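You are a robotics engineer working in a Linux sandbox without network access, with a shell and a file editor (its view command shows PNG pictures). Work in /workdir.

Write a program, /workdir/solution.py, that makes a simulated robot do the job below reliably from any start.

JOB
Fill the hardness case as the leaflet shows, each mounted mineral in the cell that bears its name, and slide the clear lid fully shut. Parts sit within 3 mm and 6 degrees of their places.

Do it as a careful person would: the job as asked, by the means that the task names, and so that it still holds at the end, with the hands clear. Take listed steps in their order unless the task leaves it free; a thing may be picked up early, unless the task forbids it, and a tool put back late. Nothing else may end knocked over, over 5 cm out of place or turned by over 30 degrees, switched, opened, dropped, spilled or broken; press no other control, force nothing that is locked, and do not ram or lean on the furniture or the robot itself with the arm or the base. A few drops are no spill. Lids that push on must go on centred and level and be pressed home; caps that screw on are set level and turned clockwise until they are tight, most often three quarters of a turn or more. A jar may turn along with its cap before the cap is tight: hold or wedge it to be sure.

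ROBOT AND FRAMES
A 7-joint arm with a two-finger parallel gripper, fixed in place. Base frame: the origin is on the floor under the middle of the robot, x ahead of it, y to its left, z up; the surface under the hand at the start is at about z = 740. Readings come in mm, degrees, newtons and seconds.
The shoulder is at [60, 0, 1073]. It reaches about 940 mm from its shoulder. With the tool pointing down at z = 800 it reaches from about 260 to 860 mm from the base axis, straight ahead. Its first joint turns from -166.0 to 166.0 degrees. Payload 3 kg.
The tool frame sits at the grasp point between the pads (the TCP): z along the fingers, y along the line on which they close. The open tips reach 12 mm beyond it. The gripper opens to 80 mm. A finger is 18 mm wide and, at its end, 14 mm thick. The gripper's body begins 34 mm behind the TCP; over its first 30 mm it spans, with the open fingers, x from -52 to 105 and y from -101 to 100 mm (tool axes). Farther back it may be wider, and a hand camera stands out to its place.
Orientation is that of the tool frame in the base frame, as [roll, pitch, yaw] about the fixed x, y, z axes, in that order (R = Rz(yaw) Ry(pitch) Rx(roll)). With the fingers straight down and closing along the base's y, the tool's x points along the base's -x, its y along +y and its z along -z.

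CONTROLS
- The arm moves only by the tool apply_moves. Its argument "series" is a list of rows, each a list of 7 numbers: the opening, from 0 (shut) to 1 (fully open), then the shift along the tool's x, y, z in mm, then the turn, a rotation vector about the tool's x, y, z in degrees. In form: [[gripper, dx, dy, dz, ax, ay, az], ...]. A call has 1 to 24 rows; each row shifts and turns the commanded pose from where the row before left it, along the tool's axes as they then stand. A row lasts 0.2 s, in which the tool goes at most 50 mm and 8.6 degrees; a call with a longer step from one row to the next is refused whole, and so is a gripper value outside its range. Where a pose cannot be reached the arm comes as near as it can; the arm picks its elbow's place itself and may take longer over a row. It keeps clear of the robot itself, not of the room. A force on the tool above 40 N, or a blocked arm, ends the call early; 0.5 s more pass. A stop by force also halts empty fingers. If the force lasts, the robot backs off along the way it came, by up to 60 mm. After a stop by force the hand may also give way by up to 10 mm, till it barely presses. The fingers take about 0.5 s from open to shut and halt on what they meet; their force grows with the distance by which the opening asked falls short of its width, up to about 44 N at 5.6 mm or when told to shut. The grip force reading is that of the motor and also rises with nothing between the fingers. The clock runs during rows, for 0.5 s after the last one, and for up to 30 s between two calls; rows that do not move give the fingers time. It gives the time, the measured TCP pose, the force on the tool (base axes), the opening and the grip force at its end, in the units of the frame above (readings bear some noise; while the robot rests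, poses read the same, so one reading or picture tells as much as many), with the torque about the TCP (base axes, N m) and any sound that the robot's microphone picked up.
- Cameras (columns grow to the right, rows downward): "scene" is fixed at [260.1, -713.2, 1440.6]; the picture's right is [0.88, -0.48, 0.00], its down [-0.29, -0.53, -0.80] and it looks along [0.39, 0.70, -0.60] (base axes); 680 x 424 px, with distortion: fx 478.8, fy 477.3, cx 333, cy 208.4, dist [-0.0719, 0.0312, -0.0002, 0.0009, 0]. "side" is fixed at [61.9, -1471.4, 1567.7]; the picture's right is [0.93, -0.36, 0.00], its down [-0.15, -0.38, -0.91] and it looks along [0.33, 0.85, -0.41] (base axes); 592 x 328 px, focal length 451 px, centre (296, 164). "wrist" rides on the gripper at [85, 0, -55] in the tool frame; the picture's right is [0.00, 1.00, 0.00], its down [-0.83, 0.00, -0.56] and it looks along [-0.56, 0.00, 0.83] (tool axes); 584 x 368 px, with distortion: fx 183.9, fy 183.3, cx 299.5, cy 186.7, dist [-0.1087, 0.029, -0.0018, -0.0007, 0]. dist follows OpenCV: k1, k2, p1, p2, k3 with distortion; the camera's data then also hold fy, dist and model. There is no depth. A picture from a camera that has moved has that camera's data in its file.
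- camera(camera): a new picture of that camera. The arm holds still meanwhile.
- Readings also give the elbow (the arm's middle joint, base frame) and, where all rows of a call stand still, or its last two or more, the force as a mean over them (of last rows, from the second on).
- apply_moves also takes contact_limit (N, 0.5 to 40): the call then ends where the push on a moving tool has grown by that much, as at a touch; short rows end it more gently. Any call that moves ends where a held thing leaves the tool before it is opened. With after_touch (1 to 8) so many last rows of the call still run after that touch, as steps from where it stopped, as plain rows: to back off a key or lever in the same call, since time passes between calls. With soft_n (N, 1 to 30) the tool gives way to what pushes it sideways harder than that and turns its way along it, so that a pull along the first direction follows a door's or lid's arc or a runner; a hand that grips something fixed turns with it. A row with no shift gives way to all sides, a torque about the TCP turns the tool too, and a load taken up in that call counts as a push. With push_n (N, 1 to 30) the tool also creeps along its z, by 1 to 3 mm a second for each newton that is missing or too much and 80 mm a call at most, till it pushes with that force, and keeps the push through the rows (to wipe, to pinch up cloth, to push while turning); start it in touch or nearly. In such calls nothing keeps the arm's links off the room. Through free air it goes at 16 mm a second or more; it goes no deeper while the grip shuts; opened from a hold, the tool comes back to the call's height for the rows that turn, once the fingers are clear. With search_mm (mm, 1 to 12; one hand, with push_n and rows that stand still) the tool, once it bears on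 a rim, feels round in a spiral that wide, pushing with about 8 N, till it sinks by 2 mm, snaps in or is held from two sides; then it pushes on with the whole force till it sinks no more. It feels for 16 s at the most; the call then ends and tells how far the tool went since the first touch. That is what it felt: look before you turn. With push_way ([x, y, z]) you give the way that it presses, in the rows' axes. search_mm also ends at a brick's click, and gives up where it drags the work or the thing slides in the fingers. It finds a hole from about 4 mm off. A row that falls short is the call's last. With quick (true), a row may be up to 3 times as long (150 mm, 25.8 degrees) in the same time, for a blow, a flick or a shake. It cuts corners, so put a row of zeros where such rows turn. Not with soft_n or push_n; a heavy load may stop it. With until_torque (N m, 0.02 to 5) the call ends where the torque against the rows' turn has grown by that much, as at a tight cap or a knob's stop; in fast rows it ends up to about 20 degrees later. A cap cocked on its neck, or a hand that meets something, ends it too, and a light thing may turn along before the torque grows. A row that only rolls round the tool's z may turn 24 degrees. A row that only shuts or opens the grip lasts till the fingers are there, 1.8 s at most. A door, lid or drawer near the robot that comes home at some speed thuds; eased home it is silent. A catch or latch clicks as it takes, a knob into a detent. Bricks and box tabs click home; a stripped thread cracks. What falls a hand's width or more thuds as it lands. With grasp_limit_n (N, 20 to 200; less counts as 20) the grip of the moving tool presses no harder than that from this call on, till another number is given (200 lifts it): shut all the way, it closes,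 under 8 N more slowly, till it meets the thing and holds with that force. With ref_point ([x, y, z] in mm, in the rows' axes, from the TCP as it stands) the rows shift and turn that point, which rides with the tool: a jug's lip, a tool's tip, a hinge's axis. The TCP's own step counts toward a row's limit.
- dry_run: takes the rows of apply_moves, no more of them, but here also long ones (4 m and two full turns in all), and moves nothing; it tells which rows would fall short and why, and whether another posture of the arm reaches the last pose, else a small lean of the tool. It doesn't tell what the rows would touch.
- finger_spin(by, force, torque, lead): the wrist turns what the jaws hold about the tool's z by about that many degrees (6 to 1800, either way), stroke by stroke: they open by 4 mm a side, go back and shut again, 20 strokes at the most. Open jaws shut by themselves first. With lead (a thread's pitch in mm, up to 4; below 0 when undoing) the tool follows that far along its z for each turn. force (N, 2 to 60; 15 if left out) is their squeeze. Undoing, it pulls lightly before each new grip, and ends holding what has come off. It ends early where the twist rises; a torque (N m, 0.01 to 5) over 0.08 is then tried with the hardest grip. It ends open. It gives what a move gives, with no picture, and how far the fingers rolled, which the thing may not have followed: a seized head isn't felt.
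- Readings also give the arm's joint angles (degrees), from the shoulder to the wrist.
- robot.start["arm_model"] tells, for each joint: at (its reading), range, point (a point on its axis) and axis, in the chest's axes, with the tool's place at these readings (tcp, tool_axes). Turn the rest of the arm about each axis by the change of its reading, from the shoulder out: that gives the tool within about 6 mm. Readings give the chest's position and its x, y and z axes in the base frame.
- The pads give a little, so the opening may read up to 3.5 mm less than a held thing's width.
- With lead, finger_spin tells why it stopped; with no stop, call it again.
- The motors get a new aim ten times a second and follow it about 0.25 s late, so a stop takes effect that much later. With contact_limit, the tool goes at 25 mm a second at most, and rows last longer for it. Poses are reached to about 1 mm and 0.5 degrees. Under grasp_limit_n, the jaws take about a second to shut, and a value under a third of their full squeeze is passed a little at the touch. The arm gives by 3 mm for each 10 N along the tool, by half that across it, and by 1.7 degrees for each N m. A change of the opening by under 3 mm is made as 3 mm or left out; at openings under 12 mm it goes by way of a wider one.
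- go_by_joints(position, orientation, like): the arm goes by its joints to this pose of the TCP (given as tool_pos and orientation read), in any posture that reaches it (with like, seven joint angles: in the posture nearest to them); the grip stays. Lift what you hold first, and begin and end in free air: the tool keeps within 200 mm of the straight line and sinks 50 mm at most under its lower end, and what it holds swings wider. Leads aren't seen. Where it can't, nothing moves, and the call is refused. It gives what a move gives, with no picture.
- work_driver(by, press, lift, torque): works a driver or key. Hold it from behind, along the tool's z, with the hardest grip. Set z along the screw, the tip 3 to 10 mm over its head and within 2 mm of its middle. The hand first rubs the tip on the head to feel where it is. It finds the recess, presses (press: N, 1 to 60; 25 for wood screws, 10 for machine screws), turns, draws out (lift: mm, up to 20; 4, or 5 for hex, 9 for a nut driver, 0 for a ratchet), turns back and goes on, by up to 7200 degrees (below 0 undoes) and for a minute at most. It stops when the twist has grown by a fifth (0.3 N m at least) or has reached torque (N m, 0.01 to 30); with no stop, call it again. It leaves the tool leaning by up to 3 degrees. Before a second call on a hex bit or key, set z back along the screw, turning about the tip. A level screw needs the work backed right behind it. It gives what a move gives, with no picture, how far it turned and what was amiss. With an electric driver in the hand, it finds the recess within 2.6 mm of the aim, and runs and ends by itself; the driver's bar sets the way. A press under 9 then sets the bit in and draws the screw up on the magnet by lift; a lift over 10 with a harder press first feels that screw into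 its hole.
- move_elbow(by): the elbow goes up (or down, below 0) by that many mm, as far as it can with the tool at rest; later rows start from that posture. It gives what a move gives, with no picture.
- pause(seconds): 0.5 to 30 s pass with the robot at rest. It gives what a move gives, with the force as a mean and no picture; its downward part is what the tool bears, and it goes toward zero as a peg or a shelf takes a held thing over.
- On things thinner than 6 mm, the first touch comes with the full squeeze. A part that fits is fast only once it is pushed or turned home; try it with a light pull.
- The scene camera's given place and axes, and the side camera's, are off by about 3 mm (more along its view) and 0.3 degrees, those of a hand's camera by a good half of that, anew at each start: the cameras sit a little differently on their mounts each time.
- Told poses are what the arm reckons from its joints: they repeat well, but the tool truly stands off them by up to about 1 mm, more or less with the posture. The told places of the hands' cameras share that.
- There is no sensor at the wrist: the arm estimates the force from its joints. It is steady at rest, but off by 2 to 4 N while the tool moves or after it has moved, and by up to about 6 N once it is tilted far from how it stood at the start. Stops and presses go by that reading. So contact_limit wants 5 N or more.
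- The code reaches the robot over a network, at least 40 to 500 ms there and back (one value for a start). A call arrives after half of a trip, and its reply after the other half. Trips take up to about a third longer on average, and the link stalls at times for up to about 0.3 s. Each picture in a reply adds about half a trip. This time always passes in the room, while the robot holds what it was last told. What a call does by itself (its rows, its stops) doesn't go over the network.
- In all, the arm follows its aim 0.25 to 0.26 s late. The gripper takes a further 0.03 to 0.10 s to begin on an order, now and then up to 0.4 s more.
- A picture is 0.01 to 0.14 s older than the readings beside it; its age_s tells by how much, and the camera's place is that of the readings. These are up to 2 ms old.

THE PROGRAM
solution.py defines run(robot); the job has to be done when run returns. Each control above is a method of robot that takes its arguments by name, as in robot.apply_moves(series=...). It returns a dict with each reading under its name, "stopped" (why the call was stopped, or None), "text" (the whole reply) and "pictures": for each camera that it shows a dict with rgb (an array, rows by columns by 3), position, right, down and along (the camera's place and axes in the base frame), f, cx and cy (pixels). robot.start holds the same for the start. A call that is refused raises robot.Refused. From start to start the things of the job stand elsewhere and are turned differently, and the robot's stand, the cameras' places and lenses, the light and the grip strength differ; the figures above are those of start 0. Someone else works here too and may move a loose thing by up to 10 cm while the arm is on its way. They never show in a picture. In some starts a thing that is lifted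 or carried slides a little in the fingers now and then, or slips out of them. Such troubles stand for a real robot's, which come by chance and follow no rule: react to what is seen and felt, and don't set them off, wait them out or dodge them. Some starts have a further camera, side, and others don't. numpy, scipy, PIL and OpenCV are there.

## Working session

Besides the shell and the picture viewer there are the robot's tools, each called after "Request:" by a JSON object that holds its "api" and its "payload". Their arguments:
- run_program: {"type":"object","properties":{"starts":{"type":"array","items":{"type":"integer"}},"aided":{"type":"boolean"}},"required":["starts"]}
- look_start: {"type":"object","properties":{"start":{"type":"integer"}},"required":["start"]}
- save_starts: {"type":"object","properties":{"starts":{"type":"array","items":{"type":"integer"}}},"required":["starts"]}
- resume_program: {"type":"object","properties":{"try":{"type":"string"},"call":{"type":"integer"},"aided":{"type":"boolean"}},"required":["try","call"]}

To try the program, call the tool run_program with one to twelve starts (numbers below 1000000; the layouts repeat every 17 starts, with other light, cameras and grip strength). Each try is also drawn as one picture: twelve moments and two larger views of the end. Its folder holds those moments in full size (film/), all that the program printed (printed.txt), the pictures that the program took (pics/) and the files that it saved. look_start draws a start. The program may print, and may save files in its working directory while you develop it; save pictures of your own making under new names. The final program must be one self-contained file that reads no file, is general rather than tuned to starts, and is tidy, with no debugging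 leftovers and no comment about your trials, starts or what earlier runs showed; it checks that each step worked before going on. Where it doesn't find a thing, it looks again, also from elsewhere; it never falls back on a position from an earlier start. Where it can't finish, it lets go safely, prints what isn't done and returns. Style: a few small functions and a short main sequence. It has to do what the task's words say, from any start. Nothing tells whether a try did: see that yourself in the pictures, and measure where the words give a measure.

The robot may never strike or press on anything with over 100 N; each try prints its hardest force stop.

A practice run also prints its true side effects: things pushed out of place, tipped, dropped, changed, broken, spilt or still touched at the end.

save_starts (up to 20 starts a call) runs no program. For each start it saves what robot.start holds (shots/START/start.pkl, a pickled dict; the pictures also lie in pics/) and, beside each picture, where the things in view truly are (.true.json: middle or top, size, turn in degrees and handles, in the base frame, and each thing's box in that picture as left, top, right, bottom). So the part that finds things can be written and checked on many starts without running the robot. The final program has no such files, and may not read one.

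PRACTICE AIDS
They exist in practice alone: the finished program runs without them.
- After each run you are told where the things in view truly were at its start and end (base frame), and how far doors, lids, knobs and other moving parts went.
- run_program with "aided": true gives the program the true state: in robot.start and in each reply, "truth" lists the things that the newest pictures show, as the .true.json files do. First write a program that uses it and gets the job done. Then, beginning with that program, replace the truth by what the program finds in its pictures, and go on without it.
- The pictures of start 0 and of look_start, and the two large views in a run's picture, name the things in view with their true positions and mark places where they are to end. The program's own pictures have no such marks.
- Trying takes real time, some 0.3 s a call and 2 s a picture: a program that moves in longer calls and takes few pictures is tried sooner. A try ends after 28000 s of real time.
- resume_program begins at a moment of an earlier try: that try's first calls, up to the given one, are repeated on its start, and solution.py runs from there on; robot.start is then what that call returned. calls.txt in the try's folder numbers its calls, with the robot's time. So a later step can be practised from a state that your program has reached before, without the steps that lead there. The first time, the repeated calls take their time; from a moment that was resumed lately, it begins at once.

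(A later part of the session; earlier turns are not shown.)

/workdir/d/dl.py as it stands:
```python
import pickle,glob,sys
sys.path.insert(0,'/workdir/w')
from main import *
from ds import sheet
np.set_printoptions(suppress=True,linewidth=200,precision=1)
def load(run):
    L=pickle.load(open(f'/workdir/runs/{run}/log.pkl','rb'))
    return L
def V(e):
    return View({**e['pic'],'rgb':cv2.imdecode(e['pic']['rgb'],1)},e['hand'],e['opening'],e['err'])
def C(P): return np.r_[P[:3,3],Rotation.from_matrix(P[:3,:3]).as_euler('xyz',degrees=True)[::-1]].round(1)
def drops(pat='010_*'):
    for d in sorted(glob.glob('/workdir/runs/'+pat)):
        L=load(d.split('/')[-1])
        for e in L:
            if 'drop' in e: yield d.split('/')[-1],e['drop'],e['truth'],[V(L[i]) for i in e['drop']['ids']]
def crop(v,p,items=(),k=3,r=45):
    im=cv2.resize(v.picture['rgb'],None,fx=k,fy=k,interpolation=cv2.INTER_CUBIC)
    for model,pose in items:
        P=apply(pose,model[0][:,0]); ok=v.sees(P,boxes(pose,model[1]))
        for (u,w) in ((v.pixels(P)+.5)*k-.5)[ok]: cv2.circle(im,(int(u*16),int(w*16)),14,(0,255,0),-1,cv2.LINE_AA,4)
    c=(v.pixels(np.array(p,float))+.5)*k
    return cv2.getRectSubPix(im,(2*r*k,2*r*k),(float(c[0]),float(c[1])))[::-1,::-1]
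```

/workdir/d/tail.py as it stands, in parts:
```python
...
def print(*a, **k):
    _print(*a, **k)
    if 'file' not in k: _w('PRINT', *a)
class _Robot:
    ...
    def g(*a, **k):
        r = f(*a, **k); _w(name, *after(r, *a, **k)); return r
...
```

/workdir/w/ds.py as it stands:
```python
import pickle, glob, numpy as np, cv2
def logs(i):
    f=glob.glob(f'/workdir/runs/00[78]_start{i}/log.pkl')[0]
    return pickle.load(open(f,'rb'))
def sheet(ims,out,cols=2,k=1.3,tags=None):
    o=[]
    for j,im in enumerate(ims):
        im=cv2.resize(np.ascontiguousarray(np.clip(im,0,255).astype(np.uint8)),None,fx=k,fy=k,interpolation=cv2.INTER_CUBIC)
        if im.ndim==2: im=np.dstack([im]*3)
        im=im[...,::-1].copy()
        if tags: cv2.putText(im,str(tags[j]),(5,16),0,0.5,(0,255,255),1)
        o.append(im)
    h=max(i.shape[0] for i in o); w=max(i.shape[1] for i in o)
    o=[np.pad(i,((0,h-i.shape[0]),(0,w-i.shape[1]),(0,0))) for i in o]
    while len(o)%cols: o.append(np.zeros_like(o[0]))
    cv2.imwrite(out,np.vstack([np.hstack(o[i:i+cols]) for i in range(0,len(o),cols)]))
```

```bash
cd /workdir; n=$(grep -n "find_lid" runs/021_start41/dev.txt | head -1 | cut -d: -f1); tail -n +$n runs/021_start41/dev.txt | grep -v "fit fit_lid" | sed 's/  */ /g' | cut -c1-190 | head -90
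```

```text
 438.7 find_lid [ 694.9 -448.1 760.7 14.5 -0.6 -0.1] ([695.0, -449.0], [757.0, 781.0], -165.0, 0)
 450.5 orient_lid [ 694.9 -448.1 760.7 14.5 -0.6 -0.1] ([695.0, -449.0], [757.0, 781.0], -165.0, 0)
 452.7 fit take_lid KNOB [79] [ 695. -448.1 760.8 14.5 -0.6 -0.1] d [ 0.1 -0.1 0. -0. -0. 0. ] 0.75
 456.4 move 311 True [ 694.8 -448.1 775.3 14.5 -0.6 -0.1] miss [-0.1 0. -0.1] [-0.5, -0.4, 1.6]
 457.3 fit knob_in_hand KNOB [80] [ 694.9 -447.7 761.2 14.4 -0.6 -0.3] d [-0. 0.4 0.2 -0. -0. 0. ] 0.67
 462.2 fit knob_in_hand KNOB [81] [ 584.8 -322.6 828.3 96.2 -0.1 -0.2] d [ 0. -0.2 0.6 0. -0. 0. ] 0.63
 462.2 fit track_case CASE [81] [559.5 -79.8 739.8 6.3 0. 0. ] d [ 0.2 -0.5 -0. 0. 0. 0. ] 0.61
 464.7 move 317 True [ 583.9 -300.6 813.3 96.3 0. 0. ] miss [-0.1 0.1 -0.6] [-0.9, -0.5, -2.0]
 464.7 fit knob_in_hand KNOB [82] [ 583.3 -300.4 799.4 96.5 -0.1 -0.1] d [ 0. 0.1 0.9 -0. -0. 0. ] 0.64
 464.7 fit track_case CASE [82] [559.5 -79.5 739.9 6. 0. -0. ] d [ 0.1 0.3 0.1 -0. 0. -0.3] 0.70
 466.6 move 319 True [ 580.5 -277.5 813. 96. 0. 0. ] miss [-0.2 -3.4 1.4] [0.0, -6.8, -0.6]
 466.6 fit knob_in_hand KNOB [83] [ 580.1 -280.9 794.9 95.8 0.1 -0.1] d [-0.1 -0.2 -5.3 0. -0. 0. ] 0.62
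 466.6 fit track_case CASE [83] [559.5 -77.8 740.2 6.1 0. 0. ] d [0.2 1.7 0.3 0. 0. 0.1] 0.55
 467.9 move 321 True [ 580.8 -275.7 819.5 96.1 0. 0. ] miss [-0.8 -3.3 1.1] [-0.8, -9.3, -0.8]
 467.9 fit knob_in_hand KNOB [84] [ 579.7 -279.1 800.8 95.9 0.4 -0.1] d [-0. -0.1 -5.5 -0. 0. 0. ] 0.61
 467.9 fit track_case CASE [84] [558.8 -71. 740.8 6.1 0. -0.1] d [-0. 6.8 0.6 -0.1 0. -0.1] 0.66
 469.1 move 323 True [ 579.9 -269. 820.4 96.1 0. 0. ] miss [ 0. -0.9 0.8] [-0.8, -6.7, -0.8]
 469.1 fit knob_in_hand KNOB [85] [ 579.8 -269.8 801.3 95.9 0.1 -0.1] d [ 0. -0.4 -5.7 0. -0. 0. ] 0.63
 469.1 fit track_case CASE [85] [559.5 -69.2 740.8 6.3 0. 0. ] d [ 0.9 1.7 -0. 0. 0. 0.2] 0.51
 470.8 move 325 True [ 580. -254.2 818.9 96.3 0. 0. ] miss [-0.5 -1.9 1. ] [-1.3, -9.3, -0.8]
 470.8 fit knob_in_hand KNOB [86] [ 579.1 -256. 800. 96.1 -0. -0. ] d [-0. -0.1 -5.7 0. 0. 0. ] 0.66
 470.8 fit track_case CASE [86] [559.9 -68.5 740.4 5.8 0. 0.1] d [ 0.5 0.6 -0.4 0.1 0. -0.5] 0.41
 470.8 PRINT Setback: the case has moved
 473.5 move 327 True [ 584. -297.9 819.9 96.1 0. 0. ] miss [-0.3 2.9 -1.1] [-2.0, -0.4, -2.4]
 480.3 fit track_case CASE [88] [557.3 -44. 739.9 5.9 -0. -0. ] d [ 0.3 0.4 -0. 0. -0. 0. ] 0.58
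 480.3 find_case [557.3 -44. 739.9 5.9 0. 0. ] ([557.0, -45.0], [740.0, 803.0], -84.0, 0)
 480.3 fit knob_in_hand KNOB [89] [567.1 -44. 835.1 -3.5 10.2 0.2] d [-0.1 0.2 -0.6 -0. -0. -0. ] 0.65
 484.1 fit knob_in_hand KNOB [90] [ 581.7 -287.7 826.7 95.9 -0. -0.1] d [ 0. 0. 0.3 -0. 0. 0. ] 0.59
 484.1 fit track_case CASE [90] [557.6 -45. 739.8 5.8 0. 0. ] d [ 0.2 -1. -0. 0. 0. -0.1] 0.60
 486.6 move 336 True [ 579.9 -266. 819.2 95.8 0. 0. ] miss [ 0.3 0.2 -0.1] [0.3, -1.8, -2.1]
 486.6 fit knob_in_hand KNOB [91] [ 580.1 -265.7 798.8 96. -0. -0.1] d [ 0. -0.1 0.4 0. 0. 0. ] 0.64
 486.6 fit track_case CASE [91] [557.9 -44.9 739.8 6.1 -0. -0.1] d [ 0.3 0.1 -0. -0.1 -0. 0.4] 0.69
 488.5 move 338 True [ 579.2 -242.9 819.1 96.1 0. 0. ] miss [ 0. -3.1 1.5] [-0.2, -8.0, -1.1]
 488.5 fit knob_in_hand KNOB [92] [ 579.1 -246.1 800.6 95.9 0.2 -0.3] d [-0. -0. 0.7 0. -0. -0. ] 0.64
 488.5 fit track_case CASE [92] [558. -37. 740.5 6.2 0. -0.1] d [ 0.9 7.9 0.7 -0.1 0. 0. ] 0.67
 489.8 move 340 True [ 579.4 -235. 819.4 96.2 0. 0. ] miss [ 0. -3.3 1.2] [0.4, -8.3, 1.1]
 489.8 fit knob_in_hand KNOB [93] [ 579.3 -238.3 800.7 96. -0. -0.2] d [-0. 0. 0.8 -0. -0. -0. ] 0.66
 489.8 fit track_case CASE [93] [558.4 -30.3 740.9 6. 0. -0.1] d [ 1.1 6.6 0.4 -0.1 0. -0.2] 0.67
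 491.1 move 342 True [ 579.2 -228.3 819.8 96. 0. 0. ] miss [-0.4 -2.7 1. ] [-0.5, -10.7, -0.2]
 491.1 fit knob_in_hand KNOB [94] [ 578.6 -231. 801. 96. -0. -0.2] d [-0.1 0.1 0.9 -0. -0. -0. ] 0.64
 491.1 fit track_case CASE [94] [558.1 -24.1 741.3 5.9 0. -0.1] d [ 0.4 6.2 0.4 -0.1 0. -0.1] 0.66
 493.0 move 344 True [ 577.2 -209.2 818.5 95.9 0. 0. ] miss [-0.3 -0.8 0.5] [-2.1, -8.2, 1.2]
 493.0 fit knob_in_hand KNOB [95] [ 576.7 -210. 798.7 95.7 -0.1 0.2] d [-0. -0.1 0.3 0. -0. 0. ] 0.66
 493.0 fit track_case CASE [95] [558.7 -22.9 740.9 4.6 0. 0. ] d [ 0.7 1.1 -0.4 0. 0. -1.3] 0.42
 493.0 PRINT Setback: the case has moved
 495.7 move 346 True [ 581.2 -252.9 818.9 95.7 -0.1 0.2] miss [ 0.3 3.7 -1. ] [-1.5, -0.2, -2.5]
 502.7 fit track_case CASE [97] [556.8 1.8 739.7 5.2 -0. 0. ] d [ 0.2 0.1 -0. 0. -0.1 -0. ] 0.58
 502.7 find_case [556.8 1.8 739.7 5.2 0. 0. ] ([557.0, 1.0], [740.0, 803.0], -85.0, 0)
 502.7 fit knob_in_hand KNOB [98] [566.9 2.8 834.5 -3.6 10.1 -0.1] d [-0.1 0.2 -1.1 -0. -0. -0. ] 0.61
 506.6 fit knob_in_hand KNOB [99] [ 578.7 -241.2 825.9 95.3 -0. -0.1] d [-0. 0.1 0.6 -0. -0. -0. ] 0.62
 506.6 fit track_case CASE [99] [557.1 1.1 739.8 5.3 -0. 0. ] d [ 0.2 -0.7 0.1 0. -0. 0.1] 0.61
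 509.1 move 355 True [ 577.6 -220. 818.5 95.3 0. 0. ] miss [ 0.1 0. -0.2] [-0.6, -0.4, -1.8]
 509.1 fit knob_in_hand KNOB [100] [ 577.7 -219.9 798.4 95.2 -0. -0.1] d [-0. -0.1 1. 0. -0. 0. ] 0.63
 509.1 fit track_case CASE [100] [556.9 1.4 739.9 5.2 0. 0. ] d [-0.1 0.3 0.1 0. 0. -0.1] 0.74
 510.9 move 357 True [ 574.9 -196.9 818.3 95.2 0. 0. ] miss [ 0.1 -3.8 1.1] [-1.6, -9.4, -0.1]
 510.9 fit knob_in_hand KNOB [101] [ 575. -200.8 799. 94.9 0.3 -0.2] d [-0. -0.1 0.5 0. -0. 0. ] 0.61
 510.9 fit track_case CASE [101] [557.4 8.1 740.5 5.1 0. -0.1] d [ 1.1 6.6 0.5 -0.1 0. -0.1] 0.65
 512.2 move 359 True [ 575.2 -190.3 819.3 95.1 0. 0. ] miss [ 0.4 -2.1 1.1] [-1.4, -7.1, -1.3]
 512.2 fit knob_in_hand KNOB [102] [ 575.7 -192.3 799.9 95. 0.1 -0.2] d [-0. -0.2 0.3 0. -0. 0. ] 0.63
 512.2 fit track_case CASE [102] [557.6 15.3 740.9 5.1 0. -0.1] d [ 0.8 7.1 0.4 -0.1 0. -0. ] 0.70
 513.5 move 361 True [ 575.2 -183.1 819.9 95.1 0. 0. ] miss [ 0.5 -2.1 0.7] [-0.4, -9.1, 0.0]
 513.5 fit knob_in_hand KNOB [103] [ 575.6 -185.2 800.5 94.9 0.2 -0.2] d [-0. -0. 0.7 0. 0. 0. ] 0.61
 513.5 fit track_case CASE [103] [557.4 22.1 741.3 5. 0. -0.1] d [ 0.4 6.9 0.4 -0.1 0. -0. ] 0.68
 515.4 move 363 True [ 573.7 -163.3 818.3 95. 0. 0. ] miss [ 0.4 -0.5 -0.1] [0.0, -7.7, -1.3]
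 515.4 fit knob_in_hand KNOB [104] [ 573.9 -163.9 797.7 95. 0.1 0.1] d [-0.1 -0. 0.4 0. -0. 0. ] 0.64
 515.4 fit track_case CASE [104] [557.9 21.6 740.9 3.5 0. 0. ] d [ 0.4 -0.6 -0.4 0. 0. -1.5] 0.39
 515.4 PRINT Setback: the case has moved
 518.1 move 365 True [ 577.9 -207. 818.3 95. 0.1 0.1] miss [ 0.2 2.4 -1.5] [-0.2, -1.0, -1.7]
 524.9 fit track_case CASE [106] [556. 47.6 740. 4.4 0. 0.1] d [ 0.2 0.4 -0. -0. 0. 0. ] 0.58
 524.9 find_case [556. 47.6 740. 4.4 0. 0. ] ([556.0, 47.0], [740.0, 803.0], -86.0, 0)
 524.9 fit knob_in_hand KNOB [107] [565.7 49.5 835.3 6.9 10.2 0.1] d [-0.1 0.3 -1.1 -0. -0. -0. ] 0.58
 528.5 fit knob_in_hand KNOB [108] [ 574.6 -196.9 825.7 94. -0. -0.1] d [-0. 0.1 0.4 -0. -0. -0. ] 0.61
 528.5 fit track_case CASE [108] [556.3 47.1 740.1 4.5 0. 0. ] d [ 0.3 -0.6 0.1 0. 0. 0.2] 0.62
 531.2 move 374 True [ 573.9 -174.4 818.6 94.5 0. 0. ] miss [-0.1 0.1 -0.6] [-1.0, -0.1, -1.1]
 531.2 fit knob_in_hand KNOB [109] [ 573.5 -174.3 798. 94.5 -0. -0.1] d [-0. 0.1 0.5 -0. -0. 0. ] 0.66
 531.2 fit track_case CASE [109] [556.2 47.1 740.1 4.6 0. 0. ] d [-0.1 0. 0. 0. 0. 0.1] 0.75
 533.1 move 376 True [ 572.2 -151.4 818.6 94.6 0. 0. ] miss [ 0.2 -3.5 0.8] [-1.1, -7.9, -1.5]
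 533.1 fit knob_in_hand KNOB [110] [ 572.3 -154.9 799.1 94.3 -0. -0.2] d [-0.1 -0.1 0.2 0. -0. 0. ] 0.66
 533.1 fit track_case CASE [110] [556.2 53.8 740.6 4.5 0. -0.1] d [ 0.5 6.7 0.5 -0.1 0. -0.1] 0.65
 534.4 move 378 True [ 571.7 -144.8 819.4 94.5 0. 0. ] miss [ 0.1 -2.9 0.8] [-0.3, -10.4, -0.2]
 534.4 fit knob_in_hand KNOB [111] [ 571.6 -147.8 800. 94.3 0.2 -0.2] d [-0.1 0.1 0.3 -0. -0. -0. ] 0.63
 534.4 fit track_case CASE [111] [555.9 59.8 741.1 4.1 0. -0.1] d [ 0.2 6. 0.5 -0.1 0. -0.4] 0.66
 535.7 move 380 True [ 570. -138.8 819.8 94.1 0. 0. ] miss [-0.1 -1.3 0.6] [0.1, -9.4, 1.2]
 535.7 fit knob_in_hand KNOB [112] [ 569.7 -140.1 800. 94. 0.1 -0.2] d [-0. 0. 0.1 -0. -0. 0. ] 0.63
 535.7 fit track_case CASE [112] [555.4 65.9 741.5 4.1 0. -0.1] d [-0. 6.1 0.4 -0.1 0. -0. ] 0.63
 537.4 move 382 True [ 568.6 -119.7 818.9 94.1 0. 0. ] miss [-0.3 -0.6 0.8] [0.5, -6.8, -1.6]
 537.4 fit knob_in_hand KNOB [113] [ 568.1 -120.3 799.2 93.9 -0.1 -0.3] d [-0.1 0.1 0. -0. -0. 0. ] 0.62
 537.4 fit track_case CASE [113] [555.9 68. 741.4 4.1 0. -0.1] d [ 0.6 2.1 -0.1 -0.1 0. 0.1] 0.38
 537.4 PRINT Setback: the case has moved
 540.1 move 384 True [ 571.2 -163.5 819.6 93.9 -0.1 -0.3] miss [-0. 2.7 -0.9] [-1.5, -1.6, -1.5]
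```

```bash
cd /workdir; n=$(grep -n "find_lid" runs/021_start36/dev.txt | head -1 | cut -d: -f1); tail -n +$n runs/021_start36/dev.txt | grep -v "fit fit_lid" | sed 's/  */ /g' | cut -c1-190 | head -70
```

```text
 734.0 find_lid [ 711.8 -407.5 758.7 10. -2.6 4.9] ([713.0, -408.0], [742.0, 792.0], 10.0, 6)
 734.0 orient_lid [ 711.8 -407.5 758.7 10. -2.6 4.9] ([713.0, -408.0], [742.0, 792.0], 10.0, 6)
 736.2 fit take_lid KNOB [124] [ 711.9 -407.3 758.7 10. -2.6 4.9] d [ 0.1 0.2 0. -0. 0. -0. ] 0.78
 739.8 move 504 True [ 711.4 -408.6 773.2 10. -2.6 4.9] miss [ 0.3 0.3 -0.2] [-1.0, -0.1, -0.4]
 740.8 fit knob_in_hand KNOB [125] [ 711.9 -407.2 758.8 10.1 -2.6 4.9] d [ 0. -0.2 0.1 0. -0. 0. ] 0.58
 740.8 stop 507 stopped in row 4: the held thing left the tool; the commande [711.8, -408.0, 824.8] [0.5, -0.1, -0.2] 0.0
 742.2 move 507 False [ 711.5 -408.5 842. 10. -2.6 4.9] miss [ 0.3 0.5 -17.2] [0.5, -0.1, -0.2]
 742.2 PRINT Setback: stopped in row 4: the held thing left the tool; the commanded pose is now the measured one
 748.3 fit track_case CASE [127] [750.3 -28.8 739.4 1.6 0.1 -0.1] d [-0. 0.3 -0. 0.1 -0. -0.1] 0.77
 748.3 find_case [750.3 -28.8 739.4 1.6 0. 0. ] ([751.0, -28.0], [740.0, 803.0], -88.0, 0)
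 760.2 find_lid [ 712.5 -406.6 758.4 10.1 -2.6 5. ] ([713.0, -407.0], [742.0, 792.0], 10.0, 6)
 760.2 orient_lid [ 712.5 -406.6 758.4 10.1 -2.6 5. ] ([713.0, -407.0], [742.0, 792.0], 10.0, 6)
 762.4 fit take_lid KNOB [132] [ 712.4 -406.3 758.5 10.1 -2.6 5. ] d [-0.1 0.3 0. -0. -0. -0. ] 0.77
 766.0 move 523 True [ 712. -407.6 772.9 10.1 -2.6 5. ] miss [ 0.1 -0.4 0.5] [0.5, 0.5, -0.3]
 767.0 fit knob_in_hand KNOB [133] [ 712.9 -406.5 758. 10. -2.6 4.9] d [-0. -0.1 -0.8 -0. -0. -0. ] 0.59
 767.0 stop 526 stopped in row 5: the held thing left the tool; the commande [712.2, -407.9, 830.4] [-0.6, 0.0, 0.0] 0.0
 768.4 move 526 False [ 712. -407.7 842. 10.1 -2.5 5. ] miss [ 0.2 -0.2 -11.6] [-0.6, 0.0, 0.0]
 768.4 PRINT Setback: stopped in row 5: the held thing left the tool; the commanded pose is now the measured one
 774.6 fit track_case CASE [135] [750.4 -28.9 739.6 1.6 0.1 -0.1] d [ 0.2 0.2 0.2 0.1 -0.1 0. ] 0.76
 774.6 find_case [750.4 -28.9 739.6 1.6 0. 0. ] ([751.0, -28.0], [740.0, 803.0], -88.0, 0)
 786.5 find_lid [ 712.3 -407.5 758.5 10.4 -2.5 4.9] ([713.0, -408.0], [742.0, 792.0], 10.0, 6)
 786.5 orient_lid [ 712.3 -407.5 758.5 10.4 -2.5 4.9] ([713.0, -408.0], [742.0, 792.0], 10.0, 6)
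 788.6 fit take_lid KNOB [140] [ 712.2 -407.4 758.5 10.4 -2.5 4.9] d [-0. 0.1 0. -0. 0. -0. ] 0.77
 792.3 move 542 True [ 711.8 -408.7 772.9 10.4 -2.5 4.9] miss [-0. -0.1 -0.4] [-0.4, 1.2, 0.6]
 793.3 fit knob_in_hand KNOB [141] [ 712.3 -407.8 758.5 10.2 -2.6 5. ] d [ 0. -0.3 -0.1 0. -0. 0. ] 0.59
 798.2 fit knob_in_hand KNOB [142] [ 756.8 -273.4 827.3 91.5 0.1 0.1] d [-0.1 0.4 -0.5 -0. -0. -0. ] 0.62
 798.2 fit track_case CASE [142] [750.8 -30.1 739.6 1.8 0. -0. ] d [ 0.4 -1.2 -0. -0. 0. 0.2] 0.51
 800.8 move 548 True [ 757.7 -252. 813.8 91.8 0. 0. ] miss [ 0.1 0.6 -0. ] [-0.2, 0.6, -2.0]
 800.8 fit knob_in_hand KNOB [143] [ 757.7 -251.4 799.5 92. 0.1 0.1] d [-0. 0.4 -0.2 -0. -0. -0. ] 0.65
 800.8 fit track_case CASE [143] [750.7 -30.2 739.6 1.1 0. 0. ] d [-0.2 -0.1 0. 0. 0. -0.6] 0.65
 801.9 move 550 True [ 755.1 -252.2 813.5 91.1 0. 0. ] miss [-0.3 0.1 0.3] [0.0, 0.5, -1.5]
 801.9 fit knob_in_hand KNOB [144] [ 754.8 -252.1 799.3 91.5 0.1 0. ] d [-0. 0.3 -0.4 -0. -0. -0. ] 0.66
 801.9 fit track_case CASE [144] [751.3 -30.4 739.6 1.1 0. 0. ] d [ 0.7 -0.2 -0.1 0. 0. -0.1] 0.62
 803.9 move 552 True [ 755.1 -229.4 813.7 91.1 0. 0. ] miss [ 0.1 0.5 -0.1] [0.8, -0.8, -2.2]
 803.9 fit knob_in_hand KNOB [145] [ 755.1 -228.9 798.8 90.9 0.1 0. ] d [-0. 0.4 -0.6 -0. -0. -0. ] 0.65
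 803.9 fit track_case CASE [145] [750.8 -30.6 739.6 1.1 0. -0.1] d [-0.6 -0.2 -0. -0.1 0. 0.1] 0.61
 805.4 move 554 True [ 754.5 -216.6 812.3 91.1 0. 0. ] miss [ 0.4 0.2 -0.1] [0.7, 0.2, -3.0]
 805.4 fit knob_in_hand KNOB [146] [ 754.8 -216.4 798. 91.2 0.2 -0.1] d [-0. 0.4 -0.1 -0. -0. -0. ] 0.65
 805.4 fit track_case CASE [146] [750.6 -29.9 739.6 1.4 0. -0.1] d [-0.2 0.7 0. -0.1 0. 0.3] 0.51
 807.3 move 556 True [ 754.6 -194.9 811.2 91.4 0. 0. ] miss [ 0. -0.3 0.3] [0.4, 0.3, -2.5]
 807.3 fit knob_in_hand KNOB [147] [ 754.5 -195.2 797. 91.3 0.2 -0.1] d [-0.1 0.4 -0.4 -0. -0. -0. ] 0.63
 807.3 fit track_case CASE [147] [750.5 -29.7 739.4 1.3 0. 0. ] d [-0. 0.1 -0.2 0. 0. -0.1] 0.49
 807.3 PRINT Setback: the case has moved
 810.8 move 558 True [ 756.1 -259.8 811.7 91.3 0.2 -0.1] miss [-0.2 0.1 -0.3] [0.1, 0.7, -1.3]
 817.7 fit track_case CASE [149] [750.3 -29. 739.7 1.5 0.1 0.1] d [ 0.3 0.1 -0.2 -0. 0. -0.1] 0.52
 817.7 find_case [750.3 -29. 739.7 1.5 0. 0. ] ([751.0, -28.0], [740.0, 803.0], -88.0, 0)
 817.7 fit knob_in_hand KNOB [150] [761.1 -29.6 842.6 1.5 10.1 0.2] d [ 0.1 -0.3 0.7 0. -0. 0. ] 0.62
 821.1 fit knob_in_hand KNOB [151] [ 756.5 -274.1 827. 91.1 -0.1 -0.1] d [-0. 0.3 -0.9 -0. -0. -0. ] 0.63
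 821.1 fit track_case CASE [151] [750.6 -29.9 739.6 1.5 0. -0. ] d [ 0.3 -0.9 -0.1 -0. 0. 0. ] 0.51
 823.6 move 567 True [ 756.4 -251.9 814.5 91.5 0. 0. ] miss [-0.2 0.5 0.8] [0.0, -0.2, -2.4]
 823.6 fit knob_in_hand KNOB [152] [ 756.3 -251.3 800.5 91.6 -0.1 -0.1] d [-0. 0.3 -1. -0. -0. -0. ] 0.65
 823.6 fit track_case CASE [152] [750.9 -27.9 739.8 3. -0. -0. ] d [ 0.4 2. 0.2 -0. -0. 1.5] 0.54
 824.9 move 569 True [ 762.6 -249.6 814.9 93. 0. 0. ] miss [-1. 0.1 -0. ] [-0.2, -0.4, -1.2]
 824.9 fit knob_in_hand KNOB [153] [ 761.6 -249.4 800.4 93. -0.1 -0.1] d [-0.1 0.3 -0.8 -0. -0. -0. ] 0.63
 824.9 fit track_case CASE [153] [751.1 -26.7 740. 4.2 -0. -0. ] d [ 0.2 1.1 0.1 -0. -0. 1.3] 0.54
 826.1 move 571 True [ 767.5 -248.1 814.8 94.2 0. 0. ] miss [-0. -0.6 -0.3] [-1.0, 0.8, -1.6]
 826.1 fit knob_in_hand KNOB [154] [ 767.6 -248.6 800.5 94.3 -0.1 -0.1] d [-0. 0.3 -0.3 -0. -0. -0. ] 0.64
 826.1 fit track_case CASE [154] [750.6 -20.4 740.6 4.5 -0. -0.1] d [-0. 6.3 0.7 -0.1 -0. 0.2] 0.81
 828.2 move 573 True [ 766.2 -218.9 815. 94.5 0. 0. ] miss [-0.5 -2.5 0.7] [-0.8, -4.9, -0.8]
 828.2 fit knob_in_hand KNOB [155] [ 765.8 -221.5 800.1 93.8 0.2 -0.2] d [-0.1 0.3 -1.9 -0. -0. -0. ] 0.59
 828.2 fit track_case CASE [155] [753. -24.8 740.1 4.4 0. 0. ] d [ 2. -4.6 -0.5 0. 0. -0.1] 0.53
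 829.3 move 575 True [ 768.2 -223.3 816. 94.4 0. 0. ] miss [ 0.4 0.8 -0.6] [-0.8, -1.1, -1.9]
 829.3 fit knob_in_hand KNOB [156] [ 768.6 -222.5 799.8 94.5 0.1 -0.2] d [-0.1 0.4 -1.9 -0. -0. -0. ] 0.58
 829.3 fit track_case CASE [156] [753. -25.5 740. 4.6 -0. -0.1] d [-0. -0.7 -0.1 -0.1 -0. 0.2] 0.53
 830.8 move 577 True [ 767.8 -211. 814.4 94.6 0. 0. ] miss [-0.1 -2.2 1.1] [-1.4, -4.7, -0.5]
 830.8 fit knob_in_hand KNOB [157] [ 767.7 -213.2 799.5 94.2 0.2 0. ] d [-0.1 0.3 -2.3 -0. -0. -0. ] 0.56
 830.8 fit track_case CASE [157] [754.1 -22.7 740.1 5.3 0. -0. ] d [ 1.3 2.7 0.1 -0. 0. 0.7] 0.48
 830.8 PRINT Setback: the case has moved
 833.5 move 579 True [ 770.8 -254.8 815.6 94.2 0.2 0. ] miss [ 0.1 1.3 -1.3] [0.4, 0.8, -1.7]
 840.1 fit track_case CASE [159] [753.3 -20.7 739.5 5.8 0. 0. ] d [-0.4 0. -0.3 0. 0. 0. ] 0.54
```

```bash
cd /workdir/d; cat > s21.py <<'E'
import re,glob,numpy as np
np.set_printoptions(suppress=True,precision=1,linewidth=220)
num=lambda s:[float(x) for x in re.findall(r'-?\d+\.?\d*',s)]
for d in sorted(glob.glob('/workdir/runs/01[0-9]*')+glob.glob('/workdir/runs/021*')):
    try: L=open(d+'/dev.txt').read().split('\n')
    except: continue
    out=[];case=None;c0=None;prev=None
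    for i,l in enumerate(L):
        if 'fit track_case' in l:
            case=num(l.split(']',1)[1]); 
            if 'knob_in_hand' not in L[i-1]: c0=case
        if ' move ' in l and i+2<len(L) and 'knob_in_hand' in L[i+1] and 'track_case' in L[i+2] and c0:
            n=num(l.split('move')[1]); g=n[1:4]; F=n[10:13]; a=np.radians(c0[3])
            y=-(g[0]-c0[0])*np.sin(a)+(g[1]-c0[1])*np.cos(a)
            t=num(L[i+2].split(']',1)[1])
            out.append('%d:%.0f,%.0f|%.1f,%.1f,%.1f|%.2f'%(y,F[1],F[2],t[0]-c0[0],t[1]-c0[1],t[3]-c0[3],t[-1]))
    if out and '019' not in d: print(d[-11:],' '.join(out[:8]))
E
python s21.py
```

```text
/012_start0 -221:0,-0|-0.9,1.4,-0.2|0.57 -197:0,-1|-0.6,0.7,0.0|0.66 -185:-0,-1|-0.9,0.8,-0.2|0.58 -164:-0,-0|-0.9,0.7,-0.2|0.64 -89:0,-1|-0.9,1.0,-0.1|0.61 0:-4,-2|-0.5,3.7,-0.1|0.65
/012_start1 -222:-1,-2|0.0,-1.3,0.0|0.77 -200:0,-2|0.0,-1.2,-0.1|0.69 -187:-2,0|-0.5,-1.9,-0.1|0.66 -167:-1,-1|-0.3,-1.2,-0.3|0.68 -91:0,-2|-0.8,-0.7,-0.4|0.57 -2:-6,-1|-0.8,1.4,-0.4|0.62
/012_start2 -222:-1,-2|-1.0,-0.7,-0.2|0.74 -199:-1,-3|-1.0,-0.7,0.1|0.70 -186:-2,-2|-1.0,-0.7,0.1|0.70 -165:-1,-3|-0.8,-0.2,0.0|0.69 -89:-1,-3|-0.7,-0.2,0.0|0.59 0:-3,-2|-0.7,0.2,-0.2|0.64
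/012_start3 -221:-1,-3|0.8,0.6,0.0|0.76 -198:-2,-2|0.8,0.3,0.3|0.67 -185:-1,-3|0.8,-0.4,0.2|0.68 -165:-1,-2|0.9,0.1,0.0|0.70 -90:-0,-3|0.4,-0.2,-0.1|0.56 -1:-3,-3|0.2,0.7,-0.1|0.65
013_start20 -222:1,-1|0.8,-0.2,-0.2|0.71 -199:0,-3|0.9,-1.0,-0.2|0.66 -187:-1,-3|1.2,-2.0,0.1|0.62 -167:-1,-2|0.9,-1.0,-0.1|0.67 -91:-0,-5|0.8,-0.5,-0.2|0.58 -2:-4,-3|0.3,0.6,-0.2|0.62
013_start21 -222:-4,1|-0.3,-1.5,-0.6|0.72 -199:-2,-2|-0.3,-1.2,0.1|0.63 -199:-3,0|-0.2,-1.1,0.2|0.65 -186:-5,-2|0.0,-1.9,-0.1|0.64 -166:-3,-2|-0.2,-0.9,-0.2|0.69 -90:-4,-2|-0.1,-0.3,-0.2|0.57 0:-12,-1|0.2,0.7,-0.1|0.60
013_start22 -222:0,-1|0.2,-0.3,0.3|0.65 -222:0,-1|0.2,0.1,0.4|0.63 -198:-0,-2|0.5,-1.2,0.3|0.62 -187:-1,-1|0.0,-0.7,-0.2|0.63 -165:-1,-1|0.0,-0.3,-0.2|0.63 -90:-1,-2|-0.1,-0.2,-0.1|0.56 -1:-7,-1|0.0,0.2,0.1|0.64
013_start23 -223:-0,-4|-0.2,-0.6,-0.8|0.67 -222:0,-3|0.1,-0.6,-0.9|0.68 -199:-1,-4|-0.2,-1.2,-0.5|0.60 -187:-0,-1|-0.1,-1.0,0.0|0.55 -165:-2,-1|-0.4,-0.8,-0.4|0.57 -90:-2,0|-0.8,-0.7,-0.5|0.56 -1:-5,-1|-0.8,-0.4,-0.5|0.59
013_start24 -222:-0,-4|0.6,-1.0,0.0|0.66 -199:-1,-3|0.6,-0.8,-0.1|0.64 -186:-3,-2|0.2,-1.0,-0.1|0.64 -165:-0,-2|0.3,-0.2,-0.1|0.63 -89:-2,-3|0.4,-0.2,-0.1|0.54 0:-7,-3|-0.4,0.7,-0.2|0.59
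013_start25 -223:-0,-3|0.2,-0.8,0.0|0.62 -199:1,-3|-0.1,-0.5,0.2|0.66 -186:-1,-1|0.0,-0.8,0.4|0.59 -165:-0,-2|-0.4,-0.5,0.1|0.66 -90:-2,-3|0.2,-0.3,0.0|0.55 -1:-7,-1|-0.1,0.2,0.0|0.60
013_start26 -223:-2,-2|0.9,-0.2,-0.3|0.68 -199:-4,-3|1.0,-0.8,0.0|0.61 -186:-1,-4|1.1,-0.9,0.1|0.57 -166:-3,-3|1.2,-1.5,0.2|0.58 -91:-2,-4|0.7,-0.4,0.2|0.59 -90:-1,-3|0.7,-0.2,0.1|0.60 -1:-9,-3|0.3,0.0,0.2|0.63
015_start29 -222:-1,-2|-0.2,-1.2,0.0|0.65 -200:-1,-2|0.0,-0.8,0.2|0.58 -187:-1,-2|-0.3,-1.1,-0.2|0.61 -166:0,-2|0.0,0.2,-0.1|0.59 -90:-1,-2|-0.1,-0.1,-0.1|0.60 -1:-7,-2|0.0,0.0,0.0|0.68
015_start31 -224:-1,-0|0.9,-0.3,0.0|0.70 -200:-0,-2|0.9,-0.6,0.2|0.63 -187:0,-1|1.2,-1.3,0.1|0.64 -167:1,-1|1.0,0.0,0.2|0.66 -90:-2,-2|0.9,-0.2,0.2|0.56 -2:-5,-3|0.6,0.6,0.3|0.59
/018_start5 -222:1,-2|-1.0,-0.5,0.4|0.74 -199:1,-3|-0.8,-0.5,0.5|0.65 -186:2,-3|-0.5,0.3,0.1|0.60 -164:0,-5|-0.6,-0.5,0.1|0.60 -90:-1,1|-0.3,-0.1,0.0|0.55 0:-8,-3|0.0,-0.1,0.0|0.57
/018_start7 -221:0,-3|1.0,0.0,0.6|0.65 -221:1,-3|0.9,-0.2,0.2|0.69 -198:-1,-4|0.8,0.1,0.1|0.68 -185:0,-4|0.6,-0.2,0.1|0.63 -164:-0,-4|0.8,0.2,0.0|0.65 -88:-0,-5|0.7,0.0,0.1|0.55 0:-4,-4|0.5,0.5,0.1|0.59
021_start32 -222:0,-4|0.5,-0.8,-0.2|0.70 -199:-1,-3|0.6,-1.1,-0.2|0.65 -186:-1,-3|0.5,-0.8,-0.1|0.64 -165:0,-4|0.5,-0.1,0.0|0.66 -89:0,-3|0.3,0.4,0.0|0.55 0:-5,-2|-0.2,0.3,0.0|0.61
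021_start33 -222:0,1|0.3,0.1,0.3|0.70 -199:-0,1|0.1,-0.4,0.2|0.63 -186:-1,1|0.4,-0.5,0.4|0.56 -165:-1,0|0.1,-0.6,0.1|0.64 -90:0,-0|0.2,-0.3,0.0|0.57 -1:-6,-2|-0.2,0.8,0.0|0.59
021_start34 -223:0,-1|0.2,-0.9,-0.6|0.66 -223:0,-2|0.2,-1.0,-0.7|0.69 -200:-2,-2|0.1,-0.9,-0.2|0.59 -187:-3,-1|0.3,-1.0,-0.1|0.63 -166:-2,-0|0.4,-0.4,-0.2|0.68 -90:-2,1|0.2,0.0,-0.1|0.54 -1:-7,-1|0.2,0.2,0.2|0.59
021_start35 -222:-2,-4|0.6,-0.4,0.1|0.62 -199:-0,-4|0.8,-0.8,0.4|0.64 -186:0,-3|0.6,-1.0,0.0|0.62 -165:-0,-2|0.3,-0.4,0.1|0.63 -90:-1,-4|0.4,0.2,0.1|0.56 0:-8,-3|0.4,0.6,0.1|0.61
021_start36 -223:1,-2|0.3,-1.3,-0.5|0.65 -223:0,-2|0.9,-1.5,-0.5|0.62 -200:-1,-2|0.4,-1.7,-0.5|0.61 -187:0,-3|0.2,-1.0,-0.2|0.51 -166:0,-2|0.1,-0.8,-0.3|0.49 -222:-0,-2|0.6,1.1,1.5|0.54 -220:-0,-1|0.8,2.3,2.7|0.54 -219:1,-2|0.3,8.6,3.0|0.81
021_start37 -221:0,-2|0.5,-0.6,0.0|0.69 -199:0,-1|0.5,-0.8,-0.1|0.64 -186:0,-1|0.5,-1.3,-0.3|0.63 -165:-1,-3|0.5,-0.4,0.0|0.66 -89:0,-2|0.3,-0.4,-0.1|0.57 0:-3,-1|0.0,0.2,-0.1|0.60
021_start38 -221:-1,-2|0.3,-0.2,0.0|0.68 -199:-2,-3|0.6,-0.3,0.1|0.65 -186:-0,-2|0.8,-1.0,0.0|0.62 -165:-1,-3|0.4,-0.3,-0.1|0.62 -90:-2,-4|0.2,-0.5,0.0|0.54 -1:-7,-3|0.5,0.1,-0.1|0.60
021_start39 -223:-3,-2|-0.5,0.3,0.1|0.56 -198:-0,-2|-0.3,0.1,0.3|0.59 -185:-3,-4|-0.5,-0.6,0.0|0.52 -165:-0,-2|-0.5,-0.5,-0.1|0.58 -90:-2,-4|-0.5,-0.6,-0.1|0.57 -1:-5,-3|-0.4,0.5,-0.2|0.60
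021_start40 -222:1,-2|0.0,-0.4,-0.1|0.65 -199:-1,-2|-0.1,-0.1,0.1|0.64 -186:1,-2|-0.1,-1.0,0.0|0.54 -165:0,-3|-0.1,-0.4,0.0|0.61 -90:0,-2|0.0,-0.1,-0.1|0.56 -1:-3,0|-0.3,0.5,0.0|0.58
021_start41 -222:-0,-2|0.3,-0.2,-0.3|0.70 -199:-7,-1|0.3,1.5,-0.2|0.55 -197:-9,-1|-0.4,8.3,-0.2|0.66 -190:-7,-1|0.3,10.1,0.0|0.51 -176:-9,-1|0.7,10.8,-0.5|0.41 -223:-2,-2|0.6,-0.9,0.2|0.69 -200:-8,-1|0.7,7.0,0.3|0.67 -192:-8,1|1.1,13.7,0.1|0.67
```

```bash
cd /workdir/d; cat > s22.py <<'E'
from dl import *
L=load('021_start41'); M=load('021_start36')
ims=[cv2.resize(cv2.imdecode(e['pic']['rgb'],1)[::-1,::-1,::-1],None,fx=1.3,fy=1.3,interpolation=cv2.INTER_CUBIC) for e in (L[82],L[91],L[92],M[143],M[147],M[154])]
h=min(i.shape[0] for i in ims); w=min(i.shape[1] for i in ims); ims=[i[:h,:w] for i in ims]
cv2.imwrite('o1.png',np.vstack([np.hstack(ims[k:k+2]) for k in (0,2,4)]))
E
python s22.py
```

```text
(no output)
```

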